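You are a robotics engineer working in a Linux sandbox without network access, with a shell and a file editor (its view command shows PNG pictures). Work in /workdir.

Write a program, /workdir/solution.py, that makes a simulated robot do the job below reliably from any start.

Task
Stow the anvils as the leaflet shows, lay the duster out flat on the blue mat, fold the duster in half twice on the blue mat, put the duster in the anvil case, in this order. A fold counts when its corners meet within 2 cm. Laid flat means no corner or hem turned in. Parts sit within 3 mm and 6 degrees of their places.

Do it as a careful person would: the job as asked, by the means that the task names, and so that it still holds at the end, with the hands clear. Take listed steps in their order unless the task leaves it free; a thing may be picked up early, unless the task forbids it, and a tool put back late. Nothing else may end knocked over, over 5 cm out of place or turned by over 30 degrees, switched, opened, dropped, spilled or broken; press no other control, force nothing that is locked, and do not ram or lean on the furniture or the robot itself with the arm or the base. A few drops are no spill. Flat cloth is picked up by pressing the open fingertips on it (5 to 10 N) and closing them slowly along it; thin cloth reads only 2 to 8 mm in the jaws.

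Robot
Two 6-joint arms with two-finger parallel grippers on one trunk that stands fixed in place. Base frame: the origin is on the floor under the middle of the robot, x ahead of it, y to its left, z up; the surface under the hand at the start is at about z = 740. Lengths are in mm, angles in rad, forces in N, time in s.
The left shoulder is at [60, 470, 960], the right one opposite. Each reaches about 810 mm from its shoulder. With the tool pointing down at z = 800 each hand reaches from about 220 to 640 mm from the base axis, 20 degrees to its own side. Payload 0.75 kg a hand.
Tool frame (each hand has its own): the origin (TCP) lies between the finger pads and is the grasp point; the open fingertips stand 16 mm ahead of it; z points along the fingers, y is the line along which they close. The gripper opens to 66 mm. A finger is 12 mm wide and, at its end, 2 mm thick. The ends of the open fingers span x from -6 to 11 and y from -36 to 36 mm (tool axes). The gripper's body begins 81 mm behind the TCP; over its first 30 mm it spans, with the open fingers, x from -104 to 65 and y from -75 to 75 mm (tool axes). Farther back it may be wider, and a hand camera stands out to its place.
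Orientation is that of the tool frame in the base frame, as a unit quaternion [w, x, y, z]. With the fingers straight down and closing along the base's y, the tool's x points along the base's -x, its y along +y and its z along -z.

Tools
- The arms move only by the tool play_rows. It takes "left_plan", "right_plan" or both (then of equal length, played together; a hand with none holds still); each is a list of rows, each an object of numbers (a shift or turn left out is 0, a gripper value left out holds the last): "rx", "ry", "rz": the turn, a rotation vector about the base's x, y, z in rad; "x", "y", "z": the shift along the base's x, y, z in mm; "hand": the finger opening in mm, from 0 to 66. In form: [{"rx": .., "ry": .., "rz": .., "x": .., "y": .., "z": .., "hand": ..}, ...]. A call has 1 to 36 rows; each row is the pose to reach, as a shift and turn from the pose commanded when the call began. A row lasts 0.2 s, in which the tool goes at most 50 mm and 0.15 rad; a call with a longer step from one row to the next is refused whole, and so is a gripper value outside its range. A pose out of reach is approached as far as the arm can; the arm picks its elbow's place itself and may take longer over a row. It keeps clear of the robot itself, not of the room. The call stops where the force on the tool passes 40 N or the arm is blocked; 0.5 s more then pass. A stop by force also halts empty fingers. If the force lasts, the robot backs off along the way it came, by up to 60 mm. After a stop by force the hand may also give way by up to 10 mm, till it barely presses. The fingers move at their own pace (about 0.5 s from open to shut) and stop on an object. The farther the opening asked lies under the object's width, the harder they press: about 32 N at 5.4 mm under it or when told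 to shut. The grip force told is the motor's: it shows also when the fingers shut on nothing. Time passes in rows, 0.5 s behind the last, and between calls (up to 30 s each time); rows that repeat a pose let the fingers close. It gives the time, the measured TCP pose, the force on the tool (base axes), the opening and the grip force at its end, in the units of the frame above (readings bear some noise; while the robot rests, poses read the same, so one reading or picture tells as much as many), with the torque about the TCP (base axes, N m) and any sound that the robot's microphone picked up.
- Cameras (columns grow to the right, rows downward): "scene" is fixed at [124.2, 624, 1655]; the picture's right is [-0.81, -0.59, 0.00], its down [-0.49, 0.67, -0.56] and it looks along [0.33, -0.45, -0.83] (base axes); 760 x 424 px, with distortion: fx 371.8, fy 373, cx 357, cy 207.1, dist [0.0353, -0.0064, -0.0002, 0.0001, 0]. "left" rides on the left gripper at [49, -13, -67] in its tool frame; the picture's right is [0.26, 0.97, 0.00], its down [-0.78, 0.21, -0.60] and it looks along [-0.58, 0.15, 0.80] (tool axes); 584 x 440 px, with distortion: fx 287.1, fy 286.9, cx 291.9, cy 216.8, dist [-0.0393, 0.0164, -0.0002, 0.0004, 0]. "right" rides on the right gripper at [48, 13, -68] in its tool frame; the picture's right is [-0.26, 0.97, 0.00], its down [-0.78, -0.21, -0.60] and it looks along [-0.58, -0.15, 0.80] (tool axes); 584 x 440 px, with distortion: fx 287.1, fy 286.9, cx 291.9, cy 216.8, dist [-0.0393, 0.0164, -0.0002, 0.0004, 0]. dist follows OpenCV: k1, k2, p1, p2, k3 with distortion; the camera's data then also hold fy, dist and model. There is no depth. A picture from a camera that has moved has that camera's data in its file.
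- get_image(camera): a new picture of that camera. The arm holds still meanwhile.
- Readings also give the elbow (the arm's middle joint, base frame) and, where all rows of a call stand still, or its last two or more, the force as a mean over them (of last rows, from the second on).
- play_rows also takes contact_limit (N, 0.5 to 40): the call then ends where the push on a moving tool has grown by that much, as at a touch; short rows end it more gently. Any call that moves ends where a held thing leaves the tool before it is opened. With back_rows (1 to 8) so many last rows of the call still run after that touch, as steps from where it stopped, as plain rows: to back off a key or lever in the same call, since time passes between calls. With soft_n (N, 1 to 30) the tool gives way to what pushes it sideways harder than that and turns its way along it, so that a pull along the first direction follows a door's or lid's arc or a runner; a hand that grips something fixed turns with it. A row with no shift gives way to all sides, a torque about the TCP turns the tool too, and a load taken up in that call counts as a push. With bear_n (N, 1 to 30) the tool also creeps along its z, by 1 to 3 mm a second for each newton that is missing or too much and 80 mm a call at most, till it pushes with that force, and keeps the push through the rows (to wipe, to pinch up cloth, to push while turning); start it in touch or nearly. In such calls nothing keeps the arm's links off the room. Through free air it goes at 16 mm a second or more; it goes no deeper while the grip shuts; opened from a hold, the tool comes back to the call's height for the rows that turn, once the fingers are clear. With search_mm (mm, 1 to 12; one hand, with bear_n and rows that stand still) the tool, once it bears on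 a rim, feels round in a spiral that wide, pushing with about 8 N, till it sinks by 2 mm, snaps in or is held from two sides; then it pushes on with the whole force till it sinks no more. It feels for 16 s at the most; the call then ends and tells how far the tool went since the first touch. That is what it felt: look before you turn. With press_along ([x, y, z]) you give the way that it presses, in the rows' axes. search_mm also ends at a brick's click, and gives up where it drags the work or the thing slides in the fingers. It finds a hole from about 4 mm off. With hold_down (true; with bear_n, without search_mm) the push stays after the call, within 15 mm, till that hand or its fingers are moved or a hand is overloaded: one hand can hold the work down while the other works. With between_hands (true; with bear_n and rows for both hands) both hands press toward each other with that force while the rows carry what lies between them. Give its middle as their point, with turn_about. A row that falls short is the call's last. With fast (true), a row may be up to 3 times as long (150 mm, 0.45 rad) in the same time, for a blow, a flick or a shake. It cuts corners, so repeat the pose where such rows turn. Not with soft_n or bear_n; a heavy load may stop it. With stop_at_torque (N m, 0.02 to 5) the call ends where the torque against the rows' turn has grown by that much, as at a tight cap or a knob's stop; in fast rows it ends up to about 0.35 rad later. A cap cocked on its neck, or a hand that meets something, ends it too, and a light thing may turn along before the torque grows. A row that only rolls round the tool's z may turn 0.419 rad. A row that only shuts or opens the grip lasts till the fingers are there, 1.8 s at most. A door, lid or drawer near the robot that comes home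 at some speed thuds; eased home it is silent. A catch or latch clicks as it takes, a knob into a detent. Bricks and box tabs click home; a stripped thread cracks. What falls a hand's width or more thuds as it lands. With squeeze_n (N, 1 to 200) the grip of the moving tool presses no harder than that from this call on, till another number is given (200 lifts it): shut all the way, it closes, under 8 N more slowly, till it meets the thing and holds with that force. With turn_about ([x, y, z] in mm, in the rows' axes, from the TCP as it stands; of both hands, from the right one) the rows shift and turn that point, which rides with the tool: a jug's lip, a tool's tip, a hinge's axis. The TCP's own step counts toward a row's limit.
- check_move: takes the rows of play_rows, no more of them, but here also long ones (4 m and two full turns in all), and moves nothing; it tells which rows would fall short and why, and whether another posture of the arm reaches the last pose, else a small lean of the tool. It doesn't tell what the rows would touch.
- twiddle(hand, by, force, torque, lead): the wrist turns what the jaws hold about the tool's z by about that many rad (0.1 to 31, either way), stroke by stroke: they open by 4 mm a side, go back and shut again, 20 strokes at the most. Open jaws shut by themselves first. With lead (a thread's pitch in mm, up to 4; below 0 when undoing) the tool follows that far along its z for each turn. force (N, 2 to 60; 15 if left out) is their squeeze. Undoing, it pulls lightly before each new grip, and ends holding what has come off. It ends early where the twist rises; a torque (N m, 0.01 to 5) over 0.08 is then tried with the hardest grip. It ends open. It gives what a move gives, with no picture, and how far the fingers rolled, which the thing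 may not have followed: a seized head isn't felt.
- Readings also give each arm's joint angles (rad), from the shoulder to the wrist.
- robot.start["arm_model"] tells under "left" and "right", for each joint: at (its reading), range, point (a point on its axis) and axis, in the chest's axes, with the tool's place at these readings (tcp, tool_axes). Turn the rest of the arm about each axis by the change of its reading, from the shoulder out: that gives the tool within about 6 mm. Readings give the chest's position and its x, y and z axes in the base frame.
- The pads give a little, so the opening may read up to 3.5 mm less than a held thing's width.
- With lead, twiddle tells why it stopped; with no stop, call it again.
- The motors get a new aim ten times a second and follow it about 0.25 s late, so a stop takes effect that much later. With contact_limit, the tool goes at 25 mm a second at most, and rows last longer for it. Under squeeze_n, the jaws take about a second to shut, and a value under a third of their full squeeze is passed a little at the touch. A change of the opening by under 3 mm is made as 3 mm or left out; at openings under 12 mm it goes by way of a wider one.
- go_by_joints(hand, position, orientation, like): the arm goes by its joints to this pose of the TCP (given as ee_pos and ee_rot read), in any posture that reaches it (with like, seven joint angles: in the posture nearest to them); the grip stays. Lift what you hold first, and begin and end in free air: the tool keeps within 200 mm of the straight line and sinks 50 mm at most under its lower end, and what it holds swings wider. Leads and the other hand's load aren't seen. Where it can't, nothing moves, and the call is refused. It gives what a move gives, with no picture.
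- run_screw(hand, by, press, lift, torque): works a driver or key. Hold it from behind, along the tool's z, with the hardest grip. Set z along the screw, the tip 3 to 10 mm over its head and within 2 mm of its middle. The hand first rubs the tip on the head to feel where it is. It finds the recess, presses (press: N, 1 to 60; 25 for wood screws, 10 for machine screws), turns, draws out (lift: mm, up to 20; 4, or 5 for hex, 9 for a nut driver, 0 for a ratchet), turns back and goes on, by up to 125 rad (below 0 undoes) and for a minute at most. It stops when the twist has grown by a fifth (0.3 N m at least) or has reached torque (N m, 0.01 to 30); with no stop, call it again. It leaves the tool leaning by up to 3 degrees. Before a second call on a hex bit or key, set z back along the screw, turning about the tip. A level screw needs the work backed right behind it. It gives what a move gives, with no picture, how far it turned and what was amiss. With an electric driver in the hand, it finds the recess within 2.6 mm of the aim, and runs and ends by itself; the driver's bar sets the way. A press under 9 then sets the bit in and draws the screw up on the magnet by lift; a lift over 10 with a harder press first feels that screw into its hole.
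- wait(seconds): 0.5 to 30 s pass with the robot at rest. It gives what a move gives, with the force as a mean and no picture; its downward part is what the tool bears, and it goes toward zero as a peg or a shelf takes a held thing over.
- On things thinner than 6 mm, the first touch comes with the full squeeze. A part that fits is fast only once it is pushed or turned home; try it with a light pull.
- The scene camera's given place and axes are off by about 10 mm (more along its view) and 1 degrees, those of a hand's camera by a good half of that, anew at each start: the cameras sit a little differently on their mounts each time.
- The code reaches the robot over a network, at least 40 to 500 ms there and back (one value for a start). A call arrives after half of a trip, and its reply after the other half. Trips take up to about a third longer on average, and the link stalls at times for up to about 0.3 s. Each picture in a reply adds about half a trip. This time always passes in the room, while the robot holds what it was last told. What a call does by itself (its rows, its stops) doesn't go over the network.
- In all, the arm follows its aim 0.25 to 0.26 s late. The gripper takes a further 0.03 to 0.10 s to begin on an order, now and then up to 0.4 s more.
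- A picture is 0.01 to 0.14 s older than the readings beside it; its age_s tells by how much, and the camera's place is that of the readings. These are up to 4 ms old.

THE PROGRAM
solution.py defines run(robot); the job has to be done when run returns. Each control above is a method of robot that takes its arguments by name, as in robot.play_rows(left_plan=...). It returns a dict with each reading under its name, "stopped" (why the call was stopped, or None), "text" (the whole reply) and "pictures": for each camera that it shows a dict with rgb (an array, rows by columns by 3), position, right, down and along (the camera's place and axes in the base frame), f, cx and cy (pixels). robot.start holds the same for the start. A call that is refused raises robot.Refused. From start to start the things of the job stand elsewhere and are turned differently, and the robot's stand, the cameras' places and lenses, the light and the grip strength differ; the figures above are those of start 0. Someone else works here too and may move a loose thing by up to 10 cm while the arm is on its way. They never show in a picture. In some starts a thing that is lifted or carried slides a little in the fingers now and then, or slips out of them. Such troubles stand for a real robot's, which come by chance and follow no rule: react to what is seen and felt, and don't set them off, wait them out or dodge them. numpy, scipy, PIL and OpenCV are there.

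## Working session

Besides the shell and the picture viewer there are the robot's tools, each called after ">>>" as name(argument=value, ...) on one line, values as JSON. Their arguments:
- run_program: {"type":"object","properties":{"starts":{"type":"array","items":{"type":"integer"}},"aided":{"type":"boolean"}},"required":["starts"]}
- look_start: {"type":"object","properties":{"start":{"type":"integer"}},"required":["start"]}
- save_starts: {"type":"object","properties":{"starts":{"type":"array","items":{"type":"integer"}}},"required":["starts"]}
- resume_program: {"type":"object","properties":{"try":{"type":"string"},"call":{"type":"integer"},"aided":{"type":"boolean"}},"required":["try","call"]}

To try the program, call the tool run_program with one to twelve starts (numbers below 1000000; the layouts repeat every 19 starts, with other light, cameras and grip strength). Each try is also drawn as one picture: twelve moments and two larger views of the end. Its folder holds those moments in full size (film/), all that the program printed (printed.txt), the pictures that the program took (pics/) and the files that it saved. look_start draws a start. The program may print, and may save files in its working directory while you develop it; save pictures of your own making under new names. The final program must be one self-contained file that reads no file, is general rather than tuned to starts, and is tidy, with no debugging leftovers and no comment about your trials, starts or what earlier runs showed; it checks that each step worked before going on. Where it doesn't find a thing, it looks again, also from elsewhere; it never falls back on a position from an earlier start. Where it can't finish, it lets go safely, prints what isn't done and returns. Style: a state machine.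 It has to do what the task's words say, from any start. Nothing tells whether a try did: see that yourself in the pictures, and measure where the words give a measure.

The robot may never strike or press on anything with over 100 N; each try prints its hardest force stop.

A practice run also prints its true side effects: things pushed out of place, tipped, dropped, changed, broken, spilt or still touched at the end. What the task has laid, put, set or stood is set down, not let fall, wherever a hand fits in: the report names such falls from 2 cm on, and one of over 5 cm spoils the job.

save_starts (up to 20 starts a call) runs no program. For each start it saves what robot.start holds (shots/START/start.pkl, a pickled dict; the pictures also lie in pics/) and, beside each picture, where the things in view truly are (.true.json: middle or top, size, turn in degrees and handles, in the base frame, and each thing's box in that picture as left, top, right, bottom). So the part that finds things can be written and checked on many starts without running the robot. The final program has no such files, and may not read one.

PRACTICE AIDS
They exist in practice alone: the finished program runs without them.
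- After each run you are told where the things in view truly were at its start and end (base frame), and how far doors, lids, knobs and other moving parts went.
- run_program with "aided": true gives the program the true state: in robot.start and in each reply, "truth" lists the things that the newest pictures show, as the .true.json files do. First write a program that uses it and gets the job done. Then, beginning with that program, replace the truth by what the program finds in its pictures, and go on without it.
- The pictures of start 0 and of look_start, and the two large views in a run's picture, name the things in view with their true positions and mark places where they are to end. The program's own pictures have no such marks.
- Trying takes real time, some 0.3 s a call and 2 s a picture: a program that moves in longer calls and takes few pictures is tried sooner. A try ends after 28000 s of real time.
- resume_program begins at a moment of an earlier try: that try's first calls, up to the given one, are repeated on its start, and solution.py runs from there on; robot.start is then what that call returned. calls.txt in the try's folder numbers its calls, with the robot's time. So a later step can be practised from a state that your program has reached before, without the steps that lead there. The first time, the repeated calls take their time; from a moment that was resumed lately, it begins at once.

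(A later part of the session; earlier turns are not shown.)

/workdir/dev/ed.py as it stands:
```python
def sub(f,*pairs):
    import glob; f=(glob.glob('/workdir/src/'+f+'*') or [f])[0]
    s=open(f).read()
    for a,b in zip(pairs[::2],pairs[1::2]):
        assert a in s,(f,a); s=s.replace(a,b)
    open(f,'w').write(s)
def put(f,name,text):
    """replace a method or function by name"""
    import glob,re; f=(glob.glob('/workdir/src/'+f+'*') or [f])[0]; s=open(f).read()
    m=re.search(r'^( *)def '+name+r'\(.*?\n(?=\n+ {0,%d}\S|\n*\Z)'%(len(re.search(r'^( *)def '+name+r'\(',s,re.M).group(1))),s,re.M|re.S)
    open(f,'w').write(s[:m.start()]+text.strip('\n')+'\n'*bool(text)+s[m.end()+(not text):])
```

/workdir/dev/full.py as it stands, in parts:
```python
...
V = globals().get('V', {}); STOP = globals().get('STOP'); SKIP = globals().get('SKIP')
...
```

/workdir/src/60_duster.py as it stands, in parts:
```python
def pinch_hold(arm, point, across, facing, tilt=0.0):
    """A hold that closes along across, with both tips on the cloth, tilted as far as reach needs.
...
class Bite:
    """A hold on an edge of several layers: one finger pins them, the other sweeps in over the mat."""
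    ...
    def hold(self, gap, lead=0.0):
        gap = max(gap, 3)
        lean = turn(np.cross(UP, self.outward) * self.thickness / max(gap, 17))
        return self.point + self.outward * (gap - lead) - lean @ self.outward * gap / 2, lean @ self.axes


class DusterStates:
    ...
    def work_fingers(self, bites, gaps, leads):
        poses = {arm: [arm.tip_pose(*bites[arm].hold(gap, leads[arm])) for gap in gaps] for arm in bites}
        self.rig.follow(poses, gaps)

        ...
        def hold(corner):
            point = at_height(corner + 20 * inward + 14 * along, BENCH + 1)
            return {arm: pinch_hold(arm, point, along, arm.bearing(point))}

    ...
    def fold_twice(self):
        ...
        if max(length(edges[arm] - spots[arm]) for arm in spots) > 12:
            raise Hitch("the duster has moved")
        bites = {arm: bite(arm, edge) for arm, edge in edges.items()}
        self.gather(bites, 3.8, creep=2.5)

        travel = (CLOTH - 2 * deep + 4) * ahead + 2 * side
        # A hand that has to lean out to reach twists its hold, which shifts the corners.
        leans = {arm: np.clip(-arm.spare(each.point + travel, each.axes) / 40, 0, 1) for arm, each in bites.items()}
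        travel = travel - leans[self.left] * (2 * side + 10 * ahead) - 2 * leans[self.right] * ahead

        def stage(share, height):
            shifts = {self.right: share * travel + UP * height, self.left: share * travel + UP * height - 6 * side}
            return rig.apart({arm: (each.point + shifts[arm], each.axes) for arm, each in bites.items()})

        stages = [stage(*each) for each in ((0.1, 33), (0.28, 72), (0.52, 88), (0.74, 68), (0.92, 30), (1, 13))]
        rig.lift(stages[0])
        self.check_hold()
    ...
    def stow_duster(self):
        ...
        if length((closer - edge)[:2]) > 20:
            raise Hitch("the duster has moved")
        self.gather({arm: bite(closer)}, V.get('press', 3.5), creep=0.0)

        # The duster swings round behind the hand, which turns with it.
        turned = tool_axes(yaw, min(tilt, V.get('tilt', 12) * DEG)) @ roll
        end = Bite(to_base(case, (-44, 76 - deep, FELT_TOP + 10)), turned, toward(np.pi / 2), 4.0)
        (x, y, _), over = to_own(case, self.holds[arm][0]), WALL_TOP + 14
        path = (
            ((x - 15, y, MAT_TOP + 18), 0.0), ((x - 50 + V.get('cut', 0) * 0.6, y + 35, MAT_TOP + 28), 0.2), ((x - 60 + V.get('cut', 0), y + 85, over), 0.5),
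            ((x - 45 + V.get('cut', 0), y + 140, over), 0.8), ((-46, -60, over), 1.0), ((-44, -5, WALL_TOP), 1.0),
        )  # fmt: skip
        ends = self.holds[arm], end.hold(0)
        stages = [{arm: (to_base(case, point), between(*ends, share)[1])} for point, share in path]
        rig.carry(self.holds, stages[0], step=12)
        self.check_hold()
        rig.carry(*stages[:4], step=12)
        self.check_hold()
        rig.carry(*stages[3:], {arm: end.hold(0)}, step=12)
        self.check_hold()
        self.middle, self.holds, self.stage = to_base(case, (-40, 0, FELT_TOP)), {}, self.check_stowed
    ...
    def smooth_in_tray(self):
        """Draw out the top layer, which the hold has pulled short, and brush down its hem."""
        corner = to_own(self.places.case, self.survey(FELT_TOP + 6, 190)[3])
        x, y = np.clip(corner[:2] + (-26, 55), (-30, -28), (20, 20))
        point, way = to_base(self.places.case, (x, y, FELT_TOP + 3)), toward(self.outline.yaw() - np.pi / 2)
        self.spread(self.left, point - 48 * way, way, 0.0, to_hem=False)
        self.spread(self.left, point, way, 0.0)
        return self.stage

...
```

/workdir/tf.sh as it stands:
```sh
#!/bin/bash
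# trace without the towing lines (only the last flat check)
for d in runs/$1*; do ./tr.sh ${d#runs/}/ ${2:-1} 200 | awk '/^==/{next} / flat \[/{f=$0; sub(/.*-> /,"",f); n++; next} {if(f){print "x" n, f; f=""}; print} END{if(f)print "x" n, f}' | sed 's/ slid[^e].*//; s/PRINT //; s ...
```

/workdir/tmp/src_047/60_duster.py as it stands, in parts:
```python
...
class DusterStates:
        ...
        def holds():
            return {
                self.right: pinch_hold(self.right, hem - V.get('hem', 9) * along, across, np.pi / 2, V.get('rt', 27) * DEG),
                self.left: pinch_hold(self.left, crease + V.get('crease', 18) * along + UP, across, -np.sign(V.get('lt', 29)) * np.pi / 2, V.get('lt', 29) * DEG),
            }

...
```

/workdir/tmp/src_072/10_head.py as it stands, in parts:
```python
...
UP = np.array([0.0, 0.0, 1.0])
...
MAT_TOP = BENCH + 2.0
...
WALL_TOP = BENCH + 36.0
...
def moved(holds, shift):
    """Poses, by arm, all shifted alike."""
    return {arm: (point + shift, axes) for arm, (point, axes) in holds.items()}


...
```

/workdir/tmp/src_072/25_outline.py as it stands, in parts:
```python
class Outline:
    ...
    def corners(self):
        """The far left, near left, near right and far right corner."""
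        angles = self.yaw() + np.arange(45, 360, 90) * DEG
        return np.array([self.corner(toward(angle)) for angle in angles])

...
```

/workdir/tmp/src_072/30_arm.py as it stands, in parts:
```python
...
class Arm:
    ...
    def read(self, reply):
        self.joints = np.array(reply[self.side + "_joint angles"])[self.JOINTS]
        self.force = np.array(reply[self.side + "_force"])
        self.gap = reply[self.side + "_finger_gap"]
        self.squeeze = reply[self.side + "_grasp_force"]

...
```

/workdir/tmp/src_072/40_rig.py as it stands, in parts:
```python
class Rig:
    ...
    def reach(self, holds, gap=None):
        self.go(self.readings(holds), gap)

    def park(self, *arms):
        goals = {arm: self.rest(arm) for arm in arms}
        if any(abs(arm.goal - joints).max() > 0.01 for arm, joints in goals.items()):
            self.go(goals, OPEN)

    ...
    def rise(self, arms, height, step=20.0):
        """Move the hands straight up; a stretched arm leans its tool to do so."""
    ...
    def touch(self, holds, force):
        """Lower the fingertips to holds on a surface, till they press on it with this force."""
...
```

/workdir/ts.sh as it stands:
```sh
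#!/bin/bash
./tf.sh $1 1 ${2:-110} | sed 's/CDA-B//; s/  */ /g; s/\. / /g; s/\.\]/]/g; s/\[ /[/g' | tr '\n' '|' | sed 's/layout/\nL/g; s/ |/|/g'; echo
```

>>> run_program(starts=[171,172,174,178,179,181,183,184,186,187,169,189], aided=true)

```text
start 171: the program ran to its end; ended at 275 s after 144 calls; force stops 0; side effects: none; picture: runs/073_start171/film.png
truly, at the start (base frame, mm): flat anvil middle [344.0, 333.0, 760.0], turned -102.0 degrees; vee anvil middle [315.0, 491.0, 763.0], turned 25.0 degrees; ball anvil middle [454.0, 552.0, 765.0], turned -93.0 degrees; spot anvil middle [284.0, 243.0, 767.0], turned -85.0 degrees; duster middle [484.0, -240.0, 741.0], its own corners [[300.0, -336.0, 741.0], [569.0, -420.0, 742.0], [658.0, -151.0, 743.0], [390.0, -67.0, 743.0]], 100% lying open; blue mat top [485.0, 25.0, 742.0], turned -90.0 degrees; anvil case top [488.0, 345.0, 748.0], turned -90.0 degrees; anvil case middle [525.0, 345.0, 760.0], turned -90.0 degrees
truly, at the end (base frame, mm): flat anvil middle [344.0, 333.0, 760.0], turned -102.0 degrees; vee anvil middle [315.0, 491.0, 763.0], turned 25.0 degrees; ball anvil middle [454.0, 552.0, 765.0], turned -93.0 degrees; spot anvil middle [284.0, 243.0, 767.0], turned -85.0 degrees; duster middle [474.0, 337.0, 753.0], its own corners [[538.0, 284.0, 764.0], [532.0, 270.0, 749.0], [534.0, 253.0, 750.0], [548.0, 275.0, 751.0]], 30% lying open; blue mat top [485.0, 25.0, 742.0], turned -90.0 degrees; anvil case top [488.0, 345.0, 748.0], turned -90.0 degrees; anvil case middle [525.0, 345.0, 760.0], turned -90.0 degrees; leaflet middle [837.0, 259.0, 873.0], turned -90.0 degrees; red terminal nut middle [620.0, 695.0, 751.0], turned 90.0 degrees
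an unexpected keyword argument 'to_hem'

start 172: the program ran to its end; ended at 140 s after 95 calls; force stops 0; side effects: none; picture: runs/073_start172/film.png
truly, at the start (base frame, mm): flat anvil middle [389.0, 484.0, 760.0], turned -168.0 degrees; vee anvil middle [293.0, 381.0, 763.0], turned -87.0 degrees; ball anvil middle [297.0, 320.0, 765.0], turned -93.0 degrees; spot anvil middle [302.0, 257.0, 767.0], turned 33.0 degrees; duster middle [490.0, -375.0, 734.0], its own corners [[356.0, -469.0, 668.0], [636.0, -471.0, 688.0], [619.0, -232.0, 741.0], [338.0, -255.0, 741.0]], 86% lying open; blue mat top [485.0, -25.0, 742.0], turned -90.0 degrees; anvil case top [488.0, 295.0, 748.0], turned -90.0 degrees; anvil case middle [525.0, 295.0, 760.0], turned -90.0 degrees
truly, at the end (base frame, mm): flat anvil middle [624.0, 370.0, 776.0], turned -168.0 degrees; vee anvil middle [625.0, 318.0, 779.0], turned -91.0 degrees; ball anvil middle [624.0, 267.0, 781.0], turned -53.0 degrees; spot anvil middle [625.0, 220.0, 783.0], turned 73.0 degrees; duster middle [490.0, -375.0, 734.0], its own corners [[356.0, -469.0, 668.0], [636.0, -471.0, 688.0], [619.0, -232.0, 741.0], [338.0, -255.0, 741.0]], 86% lying open; blue mat top [485.0, -25.0, 742.0], turned -90.0 degrees; anvil case top [488.0, 295.0, 748.0], turned -90.0 degrees; anvil case middle [525.0, 295.0, 760.0], turned -90.0 degrees

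start 174: the program ran to its end; ended at 272 s after 137 calls; force stops 0; side effects: none; picture: runs/073_start174/film.png
truly, at the start (base frame, mm): flat anvil middle [303.0, 350.0, 760.0], turned -96.0 degrees; vee anvil middle [337.0, 555.0, 763.0], turned -157.0 degrees; ball anvil middle [510.0, 568.0, 765.0], turned 74.0 degrees; spot anvil middle [321.0, 433.0, 767.0], turned -15.0 degrees; duster middle [546.0, -207.0, 741.0], its own corners [[472.0, -396.0, 723.0], [729.0, -286.0, 742.0], [618.0, -25.0, 743.0], [361.0, -139.0, 741.0]], 100% lying open; blue mat top [485.0, 75.0, 742.0], turned -90.0 degrees; anvil case top [488.0, 395.0, 748.0], turned -90.0 degrees; anvil case middle [525.0, 395.0, 760.0], turned -90.0 degrees
truly, at the end (base frame, mm): flat anvil middle [303.0, 350.0, 760.0], turned -96.0 degrees; vee anvil middle [337.0, 555.0, 763.0], turned -157.0 degrees; ball anvil middle [510.0, 568.0, 765.0], turned 74.0 degrees; spot anvil middle [321.0, 433.0, 767.0], turned -15.0 degrees; duster middle [478.0, 384.0, 753.0], its own corners [[553.0, 334.0, 762.0], [536.0, 317.0, 749.0], [548.0, 319.0, 749.0], [538.0, 308.0, 754.0]], 27% lying open; blue mat top [485.0, 75.0, 742.0], turned -90.0 degrees; anvil case top [488.0, 395.0, 748.0], turned -90.0 degrees; anvil case middle [525.0, 395.0, 760.0], turned -90.0 degrees; leaflet middle [821.0, 306.0, 873.0], turned -88.0 degrees; red terminal nut middle [620.0, 745.0, 751.0], turned 90.0 degrees; end cap middle [560.0, 780.0, 749.0], turned 90.0 degrees
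an unexpected keyword argument 'to_hem'

start 178: the program ran to its end; ended at 289 s after 158 calls; force stops 0; side effects: none; picture: runs/073_start178/film.png
truly, at the start (base frame, mm): flat anvil middle [291.0, 264.0, 760.0], turned -109.0 degrees; vee anvil middle [445.0, 455.0, 763.0], turned -130.0 degrees; ball anvil middle [340.0, 328.0, 765.0], turned 49.0 degrees; spot anvil middle [307.0, 194.0, 767.0], turned -101.0 degrees; duster middle [468.0, -336.0, 740.0], its own corners [[348.0, -487.0, 708.0], [625.0, -459.0, 742.0], [584.0, -179.0, 743.0], [306.0, -224.0, 743.0]], 100% lying open; blue mat top [485.0, -25.0, 742.0], turned -90.0 degrees; anvil case top [488.0, 295.0, 748.0], turned -90.0 degrees; anvil case middle [525.0, 295.0, 760.0], turned -90.0 degrees
truly, at the end (base frame, mm): flat anvil middle [291.0, 264.0, 760.0], turned -109.0 degrees; vee anvil middle [445.0, 455.0, 763.0], turned -130.0 degrees; ball anvil middle [340.0, 328.0, 765.0], turned 49.0 degrees; spot anvil middle [307.0, 194.0, 767.0], turned -101.0 degrees; duster middle [483.0, 294.0, 753.0], its own corners [[550.0, 247.0, 765.0], [555.0, 223.0, 749.0], [558.0, 233.0, 751.0], [544.0, 234.0, 758.0]], 27% lying open; blue mat top [485.0, -25.0, 742.0], turned -90.0 degrees; anvil case top [488.0, 295.0, 748.0], turned -90.0 degrees; anvil case middle [525.0, 295.0, 760.0], turned -90.0 degrees
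an unexpected keyword argument 'to_hem'

start 179: the program ran to its end; ended at 347 s after 181 calls; force stops 0; side effects: none; picture: runs/073_start179/film.png
truly, at the start (base frame, mm): flat anvil middle [300.0, 152.0, 760.0], turned -82.0 degrees; vee anvil middle [372.0, 379.0, 763.0], turned -30.0 degrees; ball anvil middle [335.0, 251.0, 765.0], turned 136.0 degrees; spot anvil middle [295.0, 94.0, 767.0], turned 74.0 degrees; duster middle [537.0, -457.0, 738.0], its own corners [[441.0, -576.0, 667.0], [709.0, -558.0, 742.0], [630.0, -286.0, 743.0], [361.0, -370.0, 741.0]], 96% lying open; blue mat top [485.0, -125.0, 742.0], turned -90.0 degrees; anvil case top [488.0, 195.0, 748.0], turned -90.0 degrees; anvil case middle [525.0, 195.0, 760.0], turned -90.0 degrees
truly, at the end (base frame, mm): flat anvil middle [300.0, 152.0, 760.0], turned -82.0 degrees; vee anvil middle [372.0, 379.0, 763.0], turned -30.0 degrees; ball anvil middle [335.0, 251.0, 765.0], turned 136.0 degrees; spot anvil middle [295.0, 94.0, 767.0], turned 74.0 degrees; duster middle [494.0, 192.0, 754.0], its own corners [[579.0, 185.0, 767.0], [575.0, 145.0, 749.0], [580.0, 147.0, 751.0], [576.0, 160.0, 761.0]], 27% lying open; blue mat top [485.0, -125.0, 742.0], turned -90.0 degrees; anvil case top [488.0, 195.0, 748.0], turned -90.0 degrees; anvil case middle [525.0, 195.0, 760.0], turned -90.0 degrees
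an unexpected keyword argument 'to_hem'

start 181: the program ran to its end; ended at 245 s after 137 calls; force stops 0; side effects: none; picture: runs/073_start181/film.png
truly, at the start (base frame, mm): flat anvil middle [314.0, 291.0, 760.0], turned 90.0 degrees; vee anvil middle [487.0, 513.0, 763.0], turned -97.0 degrees; ball anvil middle [331.0, 349.0, 765.0], turned -163.0 degrees; spot anvil middle [402.0, 443.0, 767.0], turned 95.0 degrees; duster middle [520.0, -276.0, 741.0], its own corners [[395.0, -440.0, 741.0], [674.0, -403.0, 742.0], [641.0, -121.0, 743.0], [362.0, -158.0, 743.0]], 100% lying open; blue mat top [485.0, -25.0, 742.0], turned -90.0 degrees; anvil case top [488.0, 295.0, 748.0], turned -90.0 degrees; anvil case middle [525.0, 295.0, 760.0], turned -90.0 degrees
truly, at the end (base frame, mm): flat anvil middle [314.0, 291.0, 760.0], turned 90.0 degrees; vee anvil middle [487.0, 513.0, 763.0], turned -97.0 degrees; ball anvil middle [331.0, 349.0, 765.0], turned -163.0 degrees; spot anvil middle [402.0, 443.0, 767.0], turned 95.0 degrees; duster middle [485.0, 288.0, 753.0], its own corners [[557.0, 238.0, 765.0], [558.0, 231.0, 749.0], [561.0, 230.0, 751.0], [555.0, 235.0, 761.0]], 26% lying open; blue mat top [485.0, -25.0, 742.0], turned -90.0 degrees; anvil case top [488.0, 295.0, 748.0], turned -90.0 degrees; anvil case middle [525.0, 295.0, 760.0], turned -90.0 degrees
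an unexpected keyword argument 'to_hem'

start 183: the program ran to its end; ended at 222 s after 122 calls; force stops 0; side effects: none; picture: runs/073_start183/film.png
truly, at the start (base frame, mm): flat anvil middle [311.0, 203.0, 760.0], turned -113.0 degrees; vee anvil middle [361.0, 377.0, 763.0], turned -47.0 degrees; ball anvil middle [484.0, 415.0, 765.0], turned 87.0 degrees; spot anvil middle [315.0, 99.0, 767.0], turned -71.0 degrees; duster middle [481.0, -409.0, 741.0], its own corners [[334.0, -554.0, 741.0], [616.0, -556.0, 742.0], [623.0, -273.0, 743.0], [341.0, -270.0, 743.0]], 100% lying open; blue mat top [485.0, -125.0, 742.0], turned -90.0 degrees; anvil case top [488.0, 195.0, 748.0], turned -90.0 degrees; anvil case middle [525.0, 195.0, 760.0], turned -90.0 degrees
truly, at the end (base frame, mm): flat anvil middle [311.0, 203.0, 760.0], turned -113.0 degrees; vee anvil middle [361.0, 377.0, 763.0], turned -47.0 degrees; ball anvil middle [484.0, 415.0, 765.0], turned 87.0 degrees; spot anvil middle [315.0, 99.0, 767.0], turned -71.0 degrees; duster middle [486.0, 189.0, 753.0], its own corners [[566.0, 146.0, 763.0], [558.0, 130.0, 749.0], [563.0, 134.0, 751.0], [553.0, 130.0, 755.0]], 27% lying open; blue mat top [485.0, -125.0, 742.0], turned -90.0 degrees; anvil case top [488.0, 195.0, 748.0], turned -90.0 degrees; anvil case middle [525.0, 195.0, 760.0], turned -90.0 degrees
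an unexpected keyword argument 'to_hem'

start 184: the program ran to its end; ended at 339 s after 163 calls; force stops 0; side effects: none; picture: runs/073_start184/film.png
truly, at the start (base frame, mm): flat anvil middle [312.0, 223.0, 760.0], turned -93.0 degrees; vee anvil middle [311.0, 330.0, 763.0], turned 54.0 degrees; ball anvil middle [324.0, 406.0, 765.0], turned -50.0 degrees; spot anvil middle [292.0, 152.0, 767.0], turned -79.0 degrees; duster middle [540.0, -428.0, 734.0], its own corners [[354.0, -520.0, 733.0], [618.0, -519.0, 637.0], [718.0, -352.0, 741.0], [452.0, -257.0, 745.0]], 88% lying open; blue mat top [485.0, -75.0, 742.0], turned -90.0 degrees; anvil case top [488.0, 245.0, 748.0], turned -90.0 degrees; anvil case middle [525.0, 245.0, 760.0], turned -90.0 degrees
truly, at the end (base frame, mm): flat anvil middle [312.0, 223.0, 760.0], turned -93.0 degrees; vee anvil middle [311.0, 330.0, 763.0], turned 54.0 degrees; ball anvil middle [324.0, 406.0, 765.0], turned -50.0 degrees; spot anvil middle [292.0, 152.0, 767.0], turned -79.0 degrees; duster middle [496.0, 241.0, 753.0], its own corners [[580.0, 209.0, 763.0], [575.0, 191.0, 749.0], [579.0, 191.0, 751.0], [574.0, 199.0, 756.0]], 27% lying open; blue mat top [485.0, -75.0, 742.0], turned -90.0 degrees; anvil case top [488.0, 245.0, 748.0], turned -90.0 degrees; anvil case middle [525.0, 245.0, 760.0], turned -90.0 degrees
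an unexpected keyword argument 'to_hem'

start 186: the program ran to its end; ended at 143 s after 84 calls; force stops 0; side effects: none; picture: runs/073_start186/film.png
truly, at the start (base frame, mm): flat anvil middle [382.0, 478.0, 760.0], turned -124.0 degrees; vee anvil middle [306.0, 382.0, 763.0], turned -98.0 degrees; ball anvil middle [312.0, 297.0, 765.0], turned -10.0 degrees; spot anvil middle [345.0, 242.0, 767.0], turned -94.0 degrees; duster middle [438.0, -294.0, 741.0], its own corners [[254.0, -389.0, 741.0], [523.0, -474.0, 741.0], [613.0, -206.0, 743.0], [344.0, -121.0, 743.0]], 100% lying open; blue mat top [485.0, -25.0, 742.0], turned -90.0 degrees; anvil case top [488.0, 295.0, 748.0], turned -90.0 degrees; anvil case middle [525.0, 295.0, 760.0], turned -90.0 degrees
truly, at the end (base frame, mm): flat anvil middle [624.0, 370.0, 776.0], turned -123.0 degrees; vee anvil middle [624.0, 317.0, 779.0], turned -90.0 degrees; ball anvil middle [625.0, 267.0, 781.0], turned 18.0 degrees; spot anvil middle [624.0, 219.0, 783.0], turned -98.0 degrees; duster middle [438.0, -294.0, 741.0], its own corners [[254.0, -389.0, 741.0], [523.0, -474.0, 741.0], [613.0, -206.0, 743.0], [344.0, -121.0, 743.0]], 100% lying open; blue mat top [485.0, -25.0, 742.0], turned -90.0 degrees; anvil case top [488.0, 295.0, 748.0], turned -90.0 degrees; anvil case middle [525.0, 295.0, 760.0], turned -90.0 degrees

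start 187: the program ran to its end; ended at 254 s after 136 calls; force stops 0; side effects: none; picture: runs/073_start187/film.png
truly, at the start (base frame, mm): flat anvil middle [348.0, 309.0, 760.0], turned -92.0 degrees; vee anvil middle [470.0, 465.0, 763.0], turned -107.0 degrees; ball anvil middle [310.0, 400.0, 765.0], turned -49.0 degrees; spot anvil middle [354.0, 219.0, 767.0], turned -111.0 degrees; duster middle [484.0, -308.0, 741.0], its own corners [[316.0, -428.0, 741.0], [594.0, -475.0, 741.0], [645.0, -196.0, 743.0], [368.0, -149.0, 743.0]], 100% lying open; blue mat top [485.0, -25.0, 742.0], turned -90.0 degrees; anvil case top [488.0, 295.0, 748.0], turned -90.0 degrees; anvil case middle [525.0, 295.0, 760.0], turned -90.0 degrees
truly, at the end (base frame, mm): flat anvil middle [348.0, 309.0, 760.0], turned -92.0 degrees; vee anvil middle [470.0, 465.0, 763.0], turned -107.0 degrees; ball anvil middle [310.0, 400.0, 765.0], turned -49.0 degrees; spot anvil middle [354.0, 219.0, 767.0], turned -111.0 degrees; duster middle [486.0, 287.0, 753.0], its own corners [[557.0, 238.0, 766.0], [558.0, 225.0, 749.0], [560.0, 223.0, 750.0], [549.0, 223.0, 753.0]], 26% lying open; blue mat top [485.0, -25.0, 742.0], turned -90.0 degrees; anvil case top [488.0, 295.0, 748.0], turned -90.0 degrees; anvil case middle [525.0, 295.0, 760.0], turned -90.0 degrees
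an unexpected keyword argument 'to_hem'

start 169: the program ran to its end; ended at 371 s after 214 calls; force stops 0; side effects: none; picture: runs/073_start169/film.png
truly, at the start (base frame, mm): flat anvil middle [307.0, 267.0, 760.0], turned -108.0 degrees; vee anvil middle [317.0, 395.0, 763.0], turned 34.0 degrees; ball anvil middle [460.0, 499.0, 765.0], turned -53.0 degrees; spot anvil middle [298.0, 194.0, 767.0], turned 86.0 degrees; duster middle [494.0, -379.0, 733.0], its own corners [[318.0, -471.0, 713.0], [590.0, -468.0, 644.0], [664.0, -286.0, 741.0], [390.0, -219.0, 744.0]], 86% lying open; blue mat top [485.0, -25.0, 742.0], turned -90.0 degrees; anvil case top [488.0, 295.0, 748.0], turned -90.0 degrees; anvil case middle [525.0, 295.0, 760.0], turned -90.0 degrees
truly, at the end (base frame, mm): flat anvil middle [307.0, 267.0, 760.0], turned -108.0 degrees; vee anvil middle [317.0, 395.0, 763.0], turned 34.0 degrees; ball anvil middle [460.0, 499.0, 765.0], turned -53.0 degrees; spot anvil middle [298.0, 194.0, 767.0], turned 86.0 degrees; duster middle [480.0, 293.0, 753.0], its own corners [[550.0, 241.0, 766.0], [548.0, 229.0, 749.0], [551.0, 229.0, 751.0], [540.0, 227.0, 752.0]], 26% lying open; blue mat top [485.0, -25.0, 742.0], turned -90.0 degrees; anvil case top [488.0, 295.0, 748.0], turned -90.0 degrees; anvil case middle [525.0, 295.0, 760.0], turned -90.0 degrees
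an unexpected keyword argument 'to_hem'

start 189: the program ran to its end; ended at 337 s after 159 calls; force stops 0; side effects: none; picture: runs/073_start189/film.png
truly, at the start (base frame, mm): flat anvil middle [304.0, 293.0, 760.0], turned -167.0 degrees; vee anvil middle [318.0, 435.0, 763.0], turned -145.0 degrees; ball anvil middle [399.0, 440.0, 765.0], turned 133.0 degrees; spot anvil middle [320.0, 232.0, 767.0], turned -116.0 degrees; duster middle [464.0, -344.0, 739.0], its own corners [[270.0, -417.0, 741.0], [524.0, -475.0, 670.0], [649.0, -280.0, 741.0], [393.0, -161.0, 743.0]], 100% lying open; blue mat top [485.0, -25.0, 742.0], turned -90.0 degrees; anvil case top [488.0, 295.0, 748.0], turned -90.0 degrees; anvil case middle [525.0, 295.0, 760.0], turned -90.0 degrees
truly, at the end (base frame, mm): flat anvil middle [304.0, 293.0, 760.0], turned -167.0 degrees; vee anvil middle [318.0, 435.0, 763.0], turned -145.0 degrees; ball anvil middle [399.0, 440.0, 765.0], turned 133.0 degrees; spot anvil middle [320.0, 232.0, 767.0], turned -116.0 degrees; duster middle [487.0, 288.0, 754.0], its own corners [[563.0, 246.0, 768.0], [558.0, 230.0, 749.0], [561.0, 232.0, 751.0], [551.0, 221.0, 754.0]], 25% lying open; blue mat top [485.0, -25.0, 742.0], turned -90.0 degrees; anvil case top [488.0, 295.0, 748.0], turned -90.0 degrees; anvil case middle [525.0, 295.0, 760.0], turned -90.0 degrees
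an unexpected keyword argument 'to_hem'
```

```bash
cd /workdir; ./ts.sh 073 | sed 's/|x[0-9].* first /|first /; s/| \[[0-9]*\] CLOSE {[^}]*}//g' | cut -c1-800
```

```text
L 17|first 38.4 D-A [5 4] C-B [1 -5]| freed [-0 -5 2] [7 5 3] [-15 -3 17] MAX 27|187 second 18.3 [525 -4] 1 [-0 -5 2] [7 4 3] [1 -3 12] t25 MAX 13| over [1 0]| pinched 7.9/28 [3 -4] [6 7] [-3 -2]| hangs 7.9/29 [4 -0] [-6 6] [-1 -7]| pinched 7.9/29 [3 1] [-8 2] [2 -12]| File "solution.py",line 2093,in smooth_in_tray|TypeError: _spread2() got an unexpected keyword argument 'to_hem'||
L 0 cut=18|first 41.0 D-A [17 -27] C-B [15 -5]| freed [12 -6 0] [-1 -17 4] [-18 4 16] MAX 35|118 second 20.1 [523 63] 0 [13 -6 0] [-1 -18 2] [4 1 8] t21 MAX 21| over [-2 -8]| pinched 8.2/29 [15 -4] [0 -16] [-3 -1]| hangs 3.1/14 [8 14] [13 -9] [-2 -11]| pinched 3.1/30 [2 17] [16 -6] [6 -16]| File "solution.py",line 2093,in smooth_in_tray|TypeError: _spread2() got an unexpected keyword argument 'to_hem'||
L 1 anv=1| [22] Hitch in insert_anvil: stopped in row 3 (left hand): the held thing left the tool; the commanded pose is|22 let_go find_anvil|89 case turn_to_duster|
L 3|first 38.7 D-A [1 4] C-B [-2 -15]| freed [-5 -14 0] [7 -2 10] [-20 -9 19] MAX 29|110 second 18.7 [523 55] -1 [-5 -15 0] [8 -4 4] [-2 -11 9] t27 MAX 17| over [1 -1]| pinched 7.8/25 [-1 -13] [12 -1] [-11 -13]| hangs 7.5/24 [11 -7] [6 8] [8 -19]| pinched 7.5/24 [12 -2] [2 8] [16 -19]| File "solution.py",line 2093,in smooth_in_tray|TypeError: _spread2() got an unexpected keyword argument 'to_hem'||
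L 7 cut=18|first 37.8 D-A [3 5] C-B [4 -3]| freed [1 -3 2] [-3 5 13] [-17 4 18] MAX 25|131 second 18.1 [520 -11] 1 [0 -3 2] [1 3 7] [-0 3 10] t20 MAX 10| over [-2 -4]| pinched 3.5/10 [-3 -3] [-5 11] [-12 7]| hangs 3.5/10 [1 -5] [-13 -2] [-10 -9]| pinched 3.8/11 [3 -10] [-12 -12] [-5 -25]| File "solution.py",line 2093,in smooth_in_tray|TypeError: _spread2() got an unexpected keyword argument 'to_hem'||
L 8|first 38.4 D-A [3 3] C-B [1 -6]| freed [-0 -5 2] [-5 -2 14] [-25 -6 17] MAX 31|152 second 19.0 [524 -64] 3 [2 -4 2] [-3 2 14] [-20 -6 18] t24 MAX 28| over [-3 -7]| pinched 3.4/10 [1 -5] [-12 -3] [-36 -13]| hangs 3.4/10 [5 -3] [-3 -13] [-6 -34]| pinched 3.4/10 [5 -2] [1 -16] [2 -43]| File "solution.py",line 2093,in smooth_in_tray|TypeError: _spread2() got an unexpected keyword argument 'to_hem'||
L 10|first 38.6 D-A [4 3] C-B [3 -3]| freed [3 -3 2] [1 1 15] [-6 8 20] MAX 23|110 second 18.4 [524 -6] 0 [2 -4 1] [5 -0 12] [8 6 14] t24 MAX 17| over [5 5]| pinched 8.4/24 [5 -3] [3 1] [3 4]| hangs 8.4/24 [3 2] [-3 -1] [-4 -1]| pinched 8.1/24 [3 1] [-3 -4] [-1 -7]| File "solution.py",line 2093,in smooth_in_tray|TypeError: _spread2() got an unexpected keyword argument 'to_hem'||
L 12|first 38.6 D-A [4 5] C-B [4 -7]| freed [3 -8 1] [10 -0 6] [-10 -7 20] MAX 25|92 second 18.6 [530 -61] 2 [2 -8 2] [9 -0 5] [-4 -13 8] t24 MAX 19| over [3 -2]| pinched 9.5/31 [2 -7] [6 2] [-4 -11]| hangs 9.5/32 [6 -4] [-1 3] [6 -15]| pinched 9.5/32 [5 -4] [-4 0] [8 -17]| File "solution.py",line 2093,in smooth_in_tray|TypeError: _spread2() got an unexpected keyword argument 'to_hem'||
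L 13 cut=18|first 38.8 D-A [4 2] C-B [2 -3]| freed [-1 -3 2] [8 8 8] [-10 4 18] MAX 21|134 second 18.6 [525 -39] 3 [-1 -3 2] [8 6 6] [0 -1 13] t25 MAX 13| over [6 0]| pinched 10.6/22 [2 -3] [4 6] [-4 -1]| hangs 10.4/21 [3 1] [-2 4] [0 -6]| pinched 9.4/18 [4 0] [-1 -8] [4 -17]| File "solution.py",line 2093,in smooth_in_tray|TypeError: _spread2() got an unexpected keyword argument 'to_hem'||
L 15 anv=1|78 case turn_to_duster|
L 16 cut=18|first 38.6 D-A [5 3] C-B [3 -4]| freed [2 -6 1] [9 1 5] [-15 -3 18] MAX 28|109 second 18.4 [527 -10] 3 [1 -6 1] [5 -3 3] [3 -7 7] t27 MAX 10| over [2 -4]| pinched 6.9/21 [2 -6] [4 2] [-2 -3]| hangs 6.9/20 [4 1] [-4 4] [-1 -5]| pinched 6.9/20 [2 1] [-9 2] [-1 -14]| File "solution.py",line 2093,in smooth_in_tray|TypeError: _spread2() got an unexpected keyword argument 'to_hem'||
L 18|first 38.1 D-A [3 3] C-B [2 -3]| freed [1 -3 2] [19 7 4] [-0 2 21] MAX 26|129 second 19.0 [533 -9] 1 [0 -4 2] [19 7 5] [3 -2 18] t26 MAX 22| over [10 8]| pinched 8.1/29 [3 -3] [20 7] [2 -1]| pinched 6.8/25 [0 -2] [12 10] [-6 1]| hangs 6.5/25 [1 -1] [-5 14] [-4 -11]| pinched 5.6/21 [3 -2] [-7 9] [4 -17]| File "solution.py",line 2093,in smooth_in_tray|TypeError: _spread2() got an unexpected keyword argument 'to_hem'||
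```

```bash
cd /workdir && sed -n '/def play/,/def grip/p' src/40_rig.py; cat dev/mock.py | cut -c1-260
```

```text
    def play(self, paths, gaps=None, **options):
        """Play equally long lists of joint readings, by arm."""
        steps, last = [], {arm: arm.aim for arm in paths}
        for index, readings in enumerate(zip(*paths.values())):
            aims = {arm: arm.command(joints) for arm, joints in zip(paths, readings)}
            parts = 1 + int(max(rows_between(last[arm], aims[arm], 48, 0.145) for arm in paths))
            for share in np.arange(1, parts + 1) / parts:
                poses = {arm: between(last[arm], aims[arm], share) for arm in paths}
                steps.append((poses, gaps[index] if np.ndim(gaps) else gaps))
            last = aims
        for first in range(0, len(steps), 36):
            plans = {arm.side + "_plan": [] for arm in paths}
            for poses, gap in steps[first : first + 36]:
                for arm, (place, axes) in poses.items():
                    change = np.r_[place - arm.aim[0], turn_of(axes @ arm.aim[1].T)]
                    row = dict(zip(("x", "y", "z", "rx", "ry", "rz"), change.tolist()))
                    if gap is not None:
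                        row["hand"] = float(gap)
                    plans[arm.side + "_plan"].append(row)
            reply = self.take(self.robot.play_rows(**plans, **options))
            if reply["stopped"] or "out of reach" in reply["text"]:
                for arm in paths:
                    arm.lose_aim()
                reason = reply["stopped"] or "a move fell short"
                raise Slip(reason) if "left the tool" in reason else Hitch(reason)
            for arm in paths:
                arm.aim = poses[arm]

    @staticmethod
    def shares(rows):
        """How much of a move is done after each row: steady, then easing to a stop."""
        steps = np.r_[np.ones(max(0, int(np.ceil(rows - 1.0)))), 0.65, 0.3, 0.1]
        return np.cumsum(steps) / steps.sum()

    def swing(self, goals, gap=None):
        """Go to joint readings, by arm, with all joints turning evenly."""
        rows = 0.0
        for arm, joints in goals.items():
            poses = [arm.pose(stage) for stage in np.linspace(arm.goal, joints, 9)]
            rows = max(rows, *(8 * rows_between(*pair, 38, 0.12) for pair in zip(poses, poses[1:])))
        shares = np.r_[0.3 / max(rows, 1.0) * 0.6, self.shares(rows)]
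        paths = {arm: arm.goal + np.outer(shares, goals[arm] - arm.goal) for arm in goals}
        self.play(paths, gap)

    def room(self, readings, gap=50.0, as_read=False):
        """How near the arms are to each other at readings, by arm."""
        (first, radii), (second, others) = (arm.body(readings[arm], gap, as_read) for arm in readings)
        return (cdist(first, second) - radii[:, None] - others).min()

    def clearance(self, plan):
        """How near the arms come to each other on a list of swings, at each of their stages."""
        now, gaps = {arm: arm.goal for arm in self.arms.values()}, []
        for goals in plan:
            for stage in zip(*(np.linspace(now[arm], goals.get(arm, now[arm]), 12) for arm in now)):
                gaps.append(self.room(dict(zip(now, stage))))
            now.update(goals)
        return np.array(gaps)

    def apart(self, holds):
        """Two holds, with the hands leaned to their sides till the robot takes them to be clear."""
        for lean in np.arange(0, 21, 4) * DEG:
            leaned = {
                arm: (point, turn([-lean * arm.sign, 0, 0]) @ axes) for arm, (point, axes) in holds.items()
            }
            if self.room(self.readings(leaned), 4.0, as_read=True) > 28:
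                break
        return leaned

    def rest(self, arm):
        """The readings at which an arm is out of the other's way."""
        point = np.array([320.0, 300 * arm.sign, 1030.0])
        return arm.solve(*arm.tip_pose(point, tool_axes(-0.6 * arm.sign)))

    def go(self, goals, gap=None):
        """Swing to readings, by arm, in an order that keeps the arms clear of each other."""
        plans = [[goals]]
        for aside in (False, True):
            for first, second in (self.arms.values(), reversed(self.arms.values())):
                turns = [{arm: goals[arm]} for arm in (first, second) if arm in goals]
                plans.append([{second: self.rest(second)}] * aside + turns)

        def crowding(plan):
            return (np.maximum(48 - self.clearance(plan), 0) ** 2).sum() + 10 * (len(plan) - 1)

        plan = min(plans, key=crowding) if crowding([goals]) else [goals]
        gaps = self.clearance(plan)
        if gaps[-1] < 8 or gaps.min() < min(30, gaps[0] - 4, gaps[-1] - 4):
            raise Hitch("the arms are in each other's way")
        for step in plan:
            self.swing(step, gap)
        for arm, joints in goals.items():
            if not arm.aim_known:
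                self.take_aim(arm, joints)

    def line(self, goals, gap=None, step=20.0, **options):
        """Go straight to true poses, by arm, by at most step a row."""
        starts = {arm: arm.pose(arm.goal) for arm in goals}
        shares = self.shares(max(rows_between(starts[arm], goals[arm], step, 0.08) for arm in goals))
        poses = {arm: [between(starts[arm], goals[arm], share) for share in shares] for arm in goals}
        self.follow(poses, gap, **options)

    def follow(self, poses, gaps=None, **options):
        """Play equally long lists of true poses, by arm."""
        paths = {}
        for arm in poses:
            path = [arm.goal]
            for pose in poses[arm]:
                path.append(arm.solve(*pose, seed=path[-1]))
                if path[-1] is None:
                    raise Hitch(f"a pose is out of the {arm.side} arm's reach")
            paths[arm] = path[1:]
        self.play(paths, gaps, **options)

    def grip(self, arms, gaps, **options):
# kinematic dry run of the duster states with an ideal robot and a rectangular outline
import sys; sys.path.insert(0,'/workdir/dev')
from util import *
source(globals()); V={}
L=pickle.load(open('/workdir/runs/052_start10/log.pkl','rb')); X=extra('052_start10')
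def make(yc,st):
    rig=Rig(type('R',(),{'start':L[0][1]})); c=rig.calibration; c.state[:]=st; c.mat[:]=(485,yc,0); c.case[:]=(525,yc+320,0); rig.worst={}
    def play(paths,gaps=None,**k):
        for i,qs in enumerate(zip(*paths.values())):
            for a,q in zip(paths,qs):
                w=rig.worst; w['jump']=min(w.get('jump',0),-abs(q-a.goal).max()*57); cmd=a.command(q); a.joints=q; a.force=np.array([0,0,20]); a.squeeze=20; a.aim_known=True
                if gaps is not None: a.gap=max(7,gaps[i] if np.ndim(gaps) else gaps)
                P,R=a.body(q,a.gap); O=to_own(c.case,P)
                for k,v in dict(plat=(box_distance(P,*PLATFORM)-R).min(),case=min((box_distance(O,*b)-R).min() for b in CASE_BOXES),anvil=(box_distance(O,(85,-91,0),(115,91,812))-R).min(),rise=-abs(a.pose(q)[1][2,1])*57*(a.tip()[2]<760)*(a.sign>0),elbow=q[2]*5
            w['room']=min(w.get('room',999),rig.room({a:a.goal for a in rig.arms.values()},max(a.gap for a in paths),True))
    rig.play=play; rig.wait=lambda s:0
    for a in rig.arms.values(): a.goal=a.joints=rig.rest(a); a.aim_known=True
    d=DusterStates(rig,None); d.glance=lambda *a:d.outline; return rig,d
def rect(d,c,w,h):
    o=Outline(d.places.mat,743); C=np.array([[w,h,0],[-w,h,0],[-w,-h,0],[w,-h,0]])/2+[*c,743]
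    o.points=np.vstack([np.linspace(C[i-1],C[i],300) for i in range(4)]); o.hidden=np.zeros(1200,bool); o.ranges=np.zeros(1200); o.area=w*h; d.outline=o; d.middle=o.middle()
if __name__=='__main__':
  for yc in(-125,-75,-25,25,75):
    rig,d=make(yc,X[61]['state']); y=(0.55*yc-52 if yc<0 else 0)+62
    for f,a in((d.fold_once,(d.goal[:2],282,282)),(d.fold_twice,((444,y),282,141)),(d.stow_duster,((515,y),141,141))):
        rect(d,*a); rig.park(*rig.arms.values()); rig.worst={}
        try: f()
        except Hitch as e: print('HITCH',e)
        print(yc,f.__name__,{k:round(v) for k,v in rig.worst.items()})
    print('spare',d.left.spare(np.array([548,y+51,742.]),tool_axes(-np.pi/2,33*DEG)))
```

```bash
cd /workdir && cp -r src tmp/src_073 && python - <<'E'
import sys,re; sys.path.insert(0,'dev')
from ed import *
put('60','spread','''
    def spread(self, arm, point, way, facing, strides=0):
        """Pin the cloth with one finger, and with the other brush down the hem that lies along a way.

        With strides, the fingers first walk up to the point, which drives the slack on toward the hem.
        """
        axes, stride = pinch_hold(arm, point + 24 * way, way, facing)[1], 44
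        bite = Bite(point - strides * stride * way, axes, way, -3.0)
        self.rig.park(self.left if arm is self.right else self.right)
        self.rig.reach(moved({arm: bite.hold(12)}, UP * 42), 12)
        self.rig.touch({arm: bite.hold(12)}, 3.0)
        for _ in range(strides):
            gaps = 14 + np.linspace(0, stride, 9)
            self.work_fingers({arm: bite}, gaps[1:], {arm: -5.0})
            front = Bite(bite.point + gaps[-1] * way, axes, -way, -2.0)
            self.work_fingers({arm: front}, gaps[::-1], {arm: 5.0})
            bite.point = bite.point + stride * way
        self.work_fingers({arm: bite}, np.linspace(18, V.get('wide', 45) if strides else 45, 7), {arm: -5.0})
        # A hem keeps the bend that the fingers gave it, unless it is bent back a little.
        bite.thickness, arm.press = 0.5, arm.press + 3
        if not strides or V.get('wide', 45) == 45:
            self.work_fingers({arm: bite}, [45, 45], {arm: -2.0})
            self.work_fingers({arm: bite}, [41, 39, 37], {arm: 1.0})
        self.rig.rise([arm], 70)
''')
s=open('src/60_duster.py').read()
a=s.index('        path = (\n            ((x - 15'); b=s.index('        ends = self.holds[arm], end')
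s=s[:a]+'''        back = np.interp(y, (-290, -250), (58, 76))
        path = (
            ((x - 15, y, MAT_TOP + 18), 0.0),
            ((x - back + 10, y + 35, MAT_TOP + 28), 0.2),
            ((x - back, y + 85, over), 0.5),
            ((x - back + 15, y + 140, over), 0.8),
            ((8 - back, -60, over), 1.0),
            ((-26 - back / 3, -5, WALL_TOP), 1.0),
        )
'''+s[b:]
open('src/60_duster.py','w').write(s)
sub('60',"""        self.spread(self.left, point - 48 * way, way, 0.0, to_hem=False)
        self.spread(self.left, point, way, 0.0)
""","""        for lane in V.get('lanes', (0, 22)): self.spread(self.left, point - (lane, 0, 0), way, 0.0, 1)
""")
sub('/workdir/dev/mock.py',"(d.stow_duster,((515,y),141,141)))","(d.stow_duster,((515,y),141,141)),(d.smooth_in_tray,((487,yc+320+8),141,141)))","d.glance=lambda *a:d.outline;","d.glance=lambda *a:d.outline; d.survey=lambda *a:d.outline.corners();")
sub('60','(2 * side + 10 * ahead)','(3 * side + 8 * ahead)')
E
cat > tmp/p.py <<'E'
SKIP=1; ONCE=1; PROBE=1; LATE=185; V=dict(); VR=[dict(lanes=(0,22)),dict(lanes=(22,0)),dict(lanes=(0,22),wide=62),dict(lanes=(22,0),wide=62)]
E
./mk.sh tmp/p.py dev/full.py && python -c "import solution" && timeout 100 python dev/mock.py 2>&1 | grep -v "fold_\|spare" | cut -c1-200
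```

```text
-125 stow_duster {'jump': -6, 'plat': 121, 'case': 8, 'anvil': 54, 'rise': -13, 'elbow': 56, 'wrist': 28, 'leaf': 173, 'room': 206}
-125 smooth_in_tray {'jump': -16, 'plat': 121, 'case': 27, 'anvil': 44, 'rise': -10, 'elbow': 49, 'wrist': 50, 'leaf': 100, 'room': 373}
-75 stow_duster {'jump': -7, 'plat': 123, 'case': 7, 'anvil': 27, 'rise': -13, 'elbow': 56, 'wrist': 32, 'leaf': 125, 'room': 258}
-75 smooth_in_tray {'jump': -17, 'plat': 130, 'case': 27, 'anvil': 44, 'rise': -10, 'elbow': 62, 'wrist': 48, 'leaf': 100, 'room': 420}
-25 stow_duster {'jump': -8, 'plat': 123, 'case': 7, 'anvil': 27, 'rise': -13, 'elbow': 55, 'wrist': 36, 'leaf': 125, 'room': 264}
-25 smooth_in_tray {'jump': -19, 'plat': 136, 'case': 27, 'anvil': 44, 'rise': -10, 'elbow': 71, 'wrist': 47, 'leaf': 100, 'room': 427}
25 stow_duster {'jump': -9, 'plat': 127, 'case': 9, 'anvil': 54, 'rise': -13, 'elbow': 59, 'wrist': 35, 'leaf': 153, 'room': 270}
25 smooth_in_tray {'jump': -20, 'plat': 140, 'case': 27, 'anvil': 44, 'rise': -10, 'elbow': 78, 'wrist': 47, 'leaf': 100, 'room': 428}
75 stow_duster {'jump': -9, 'plat': 127, 'case': 9, 'anvil': 54, 'rise': -13, 'elbow': 59, 'wrist': 35, 'leaf': 153, 'room': 270}
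75 smooth_in_tray {'jump': -21, 'plat': 143, 'case': 27, 'anvil': 44, 'rise': -10, 'elbow': 82, 'wrist': 47, 'leaf': 100, 'room': 428}
```

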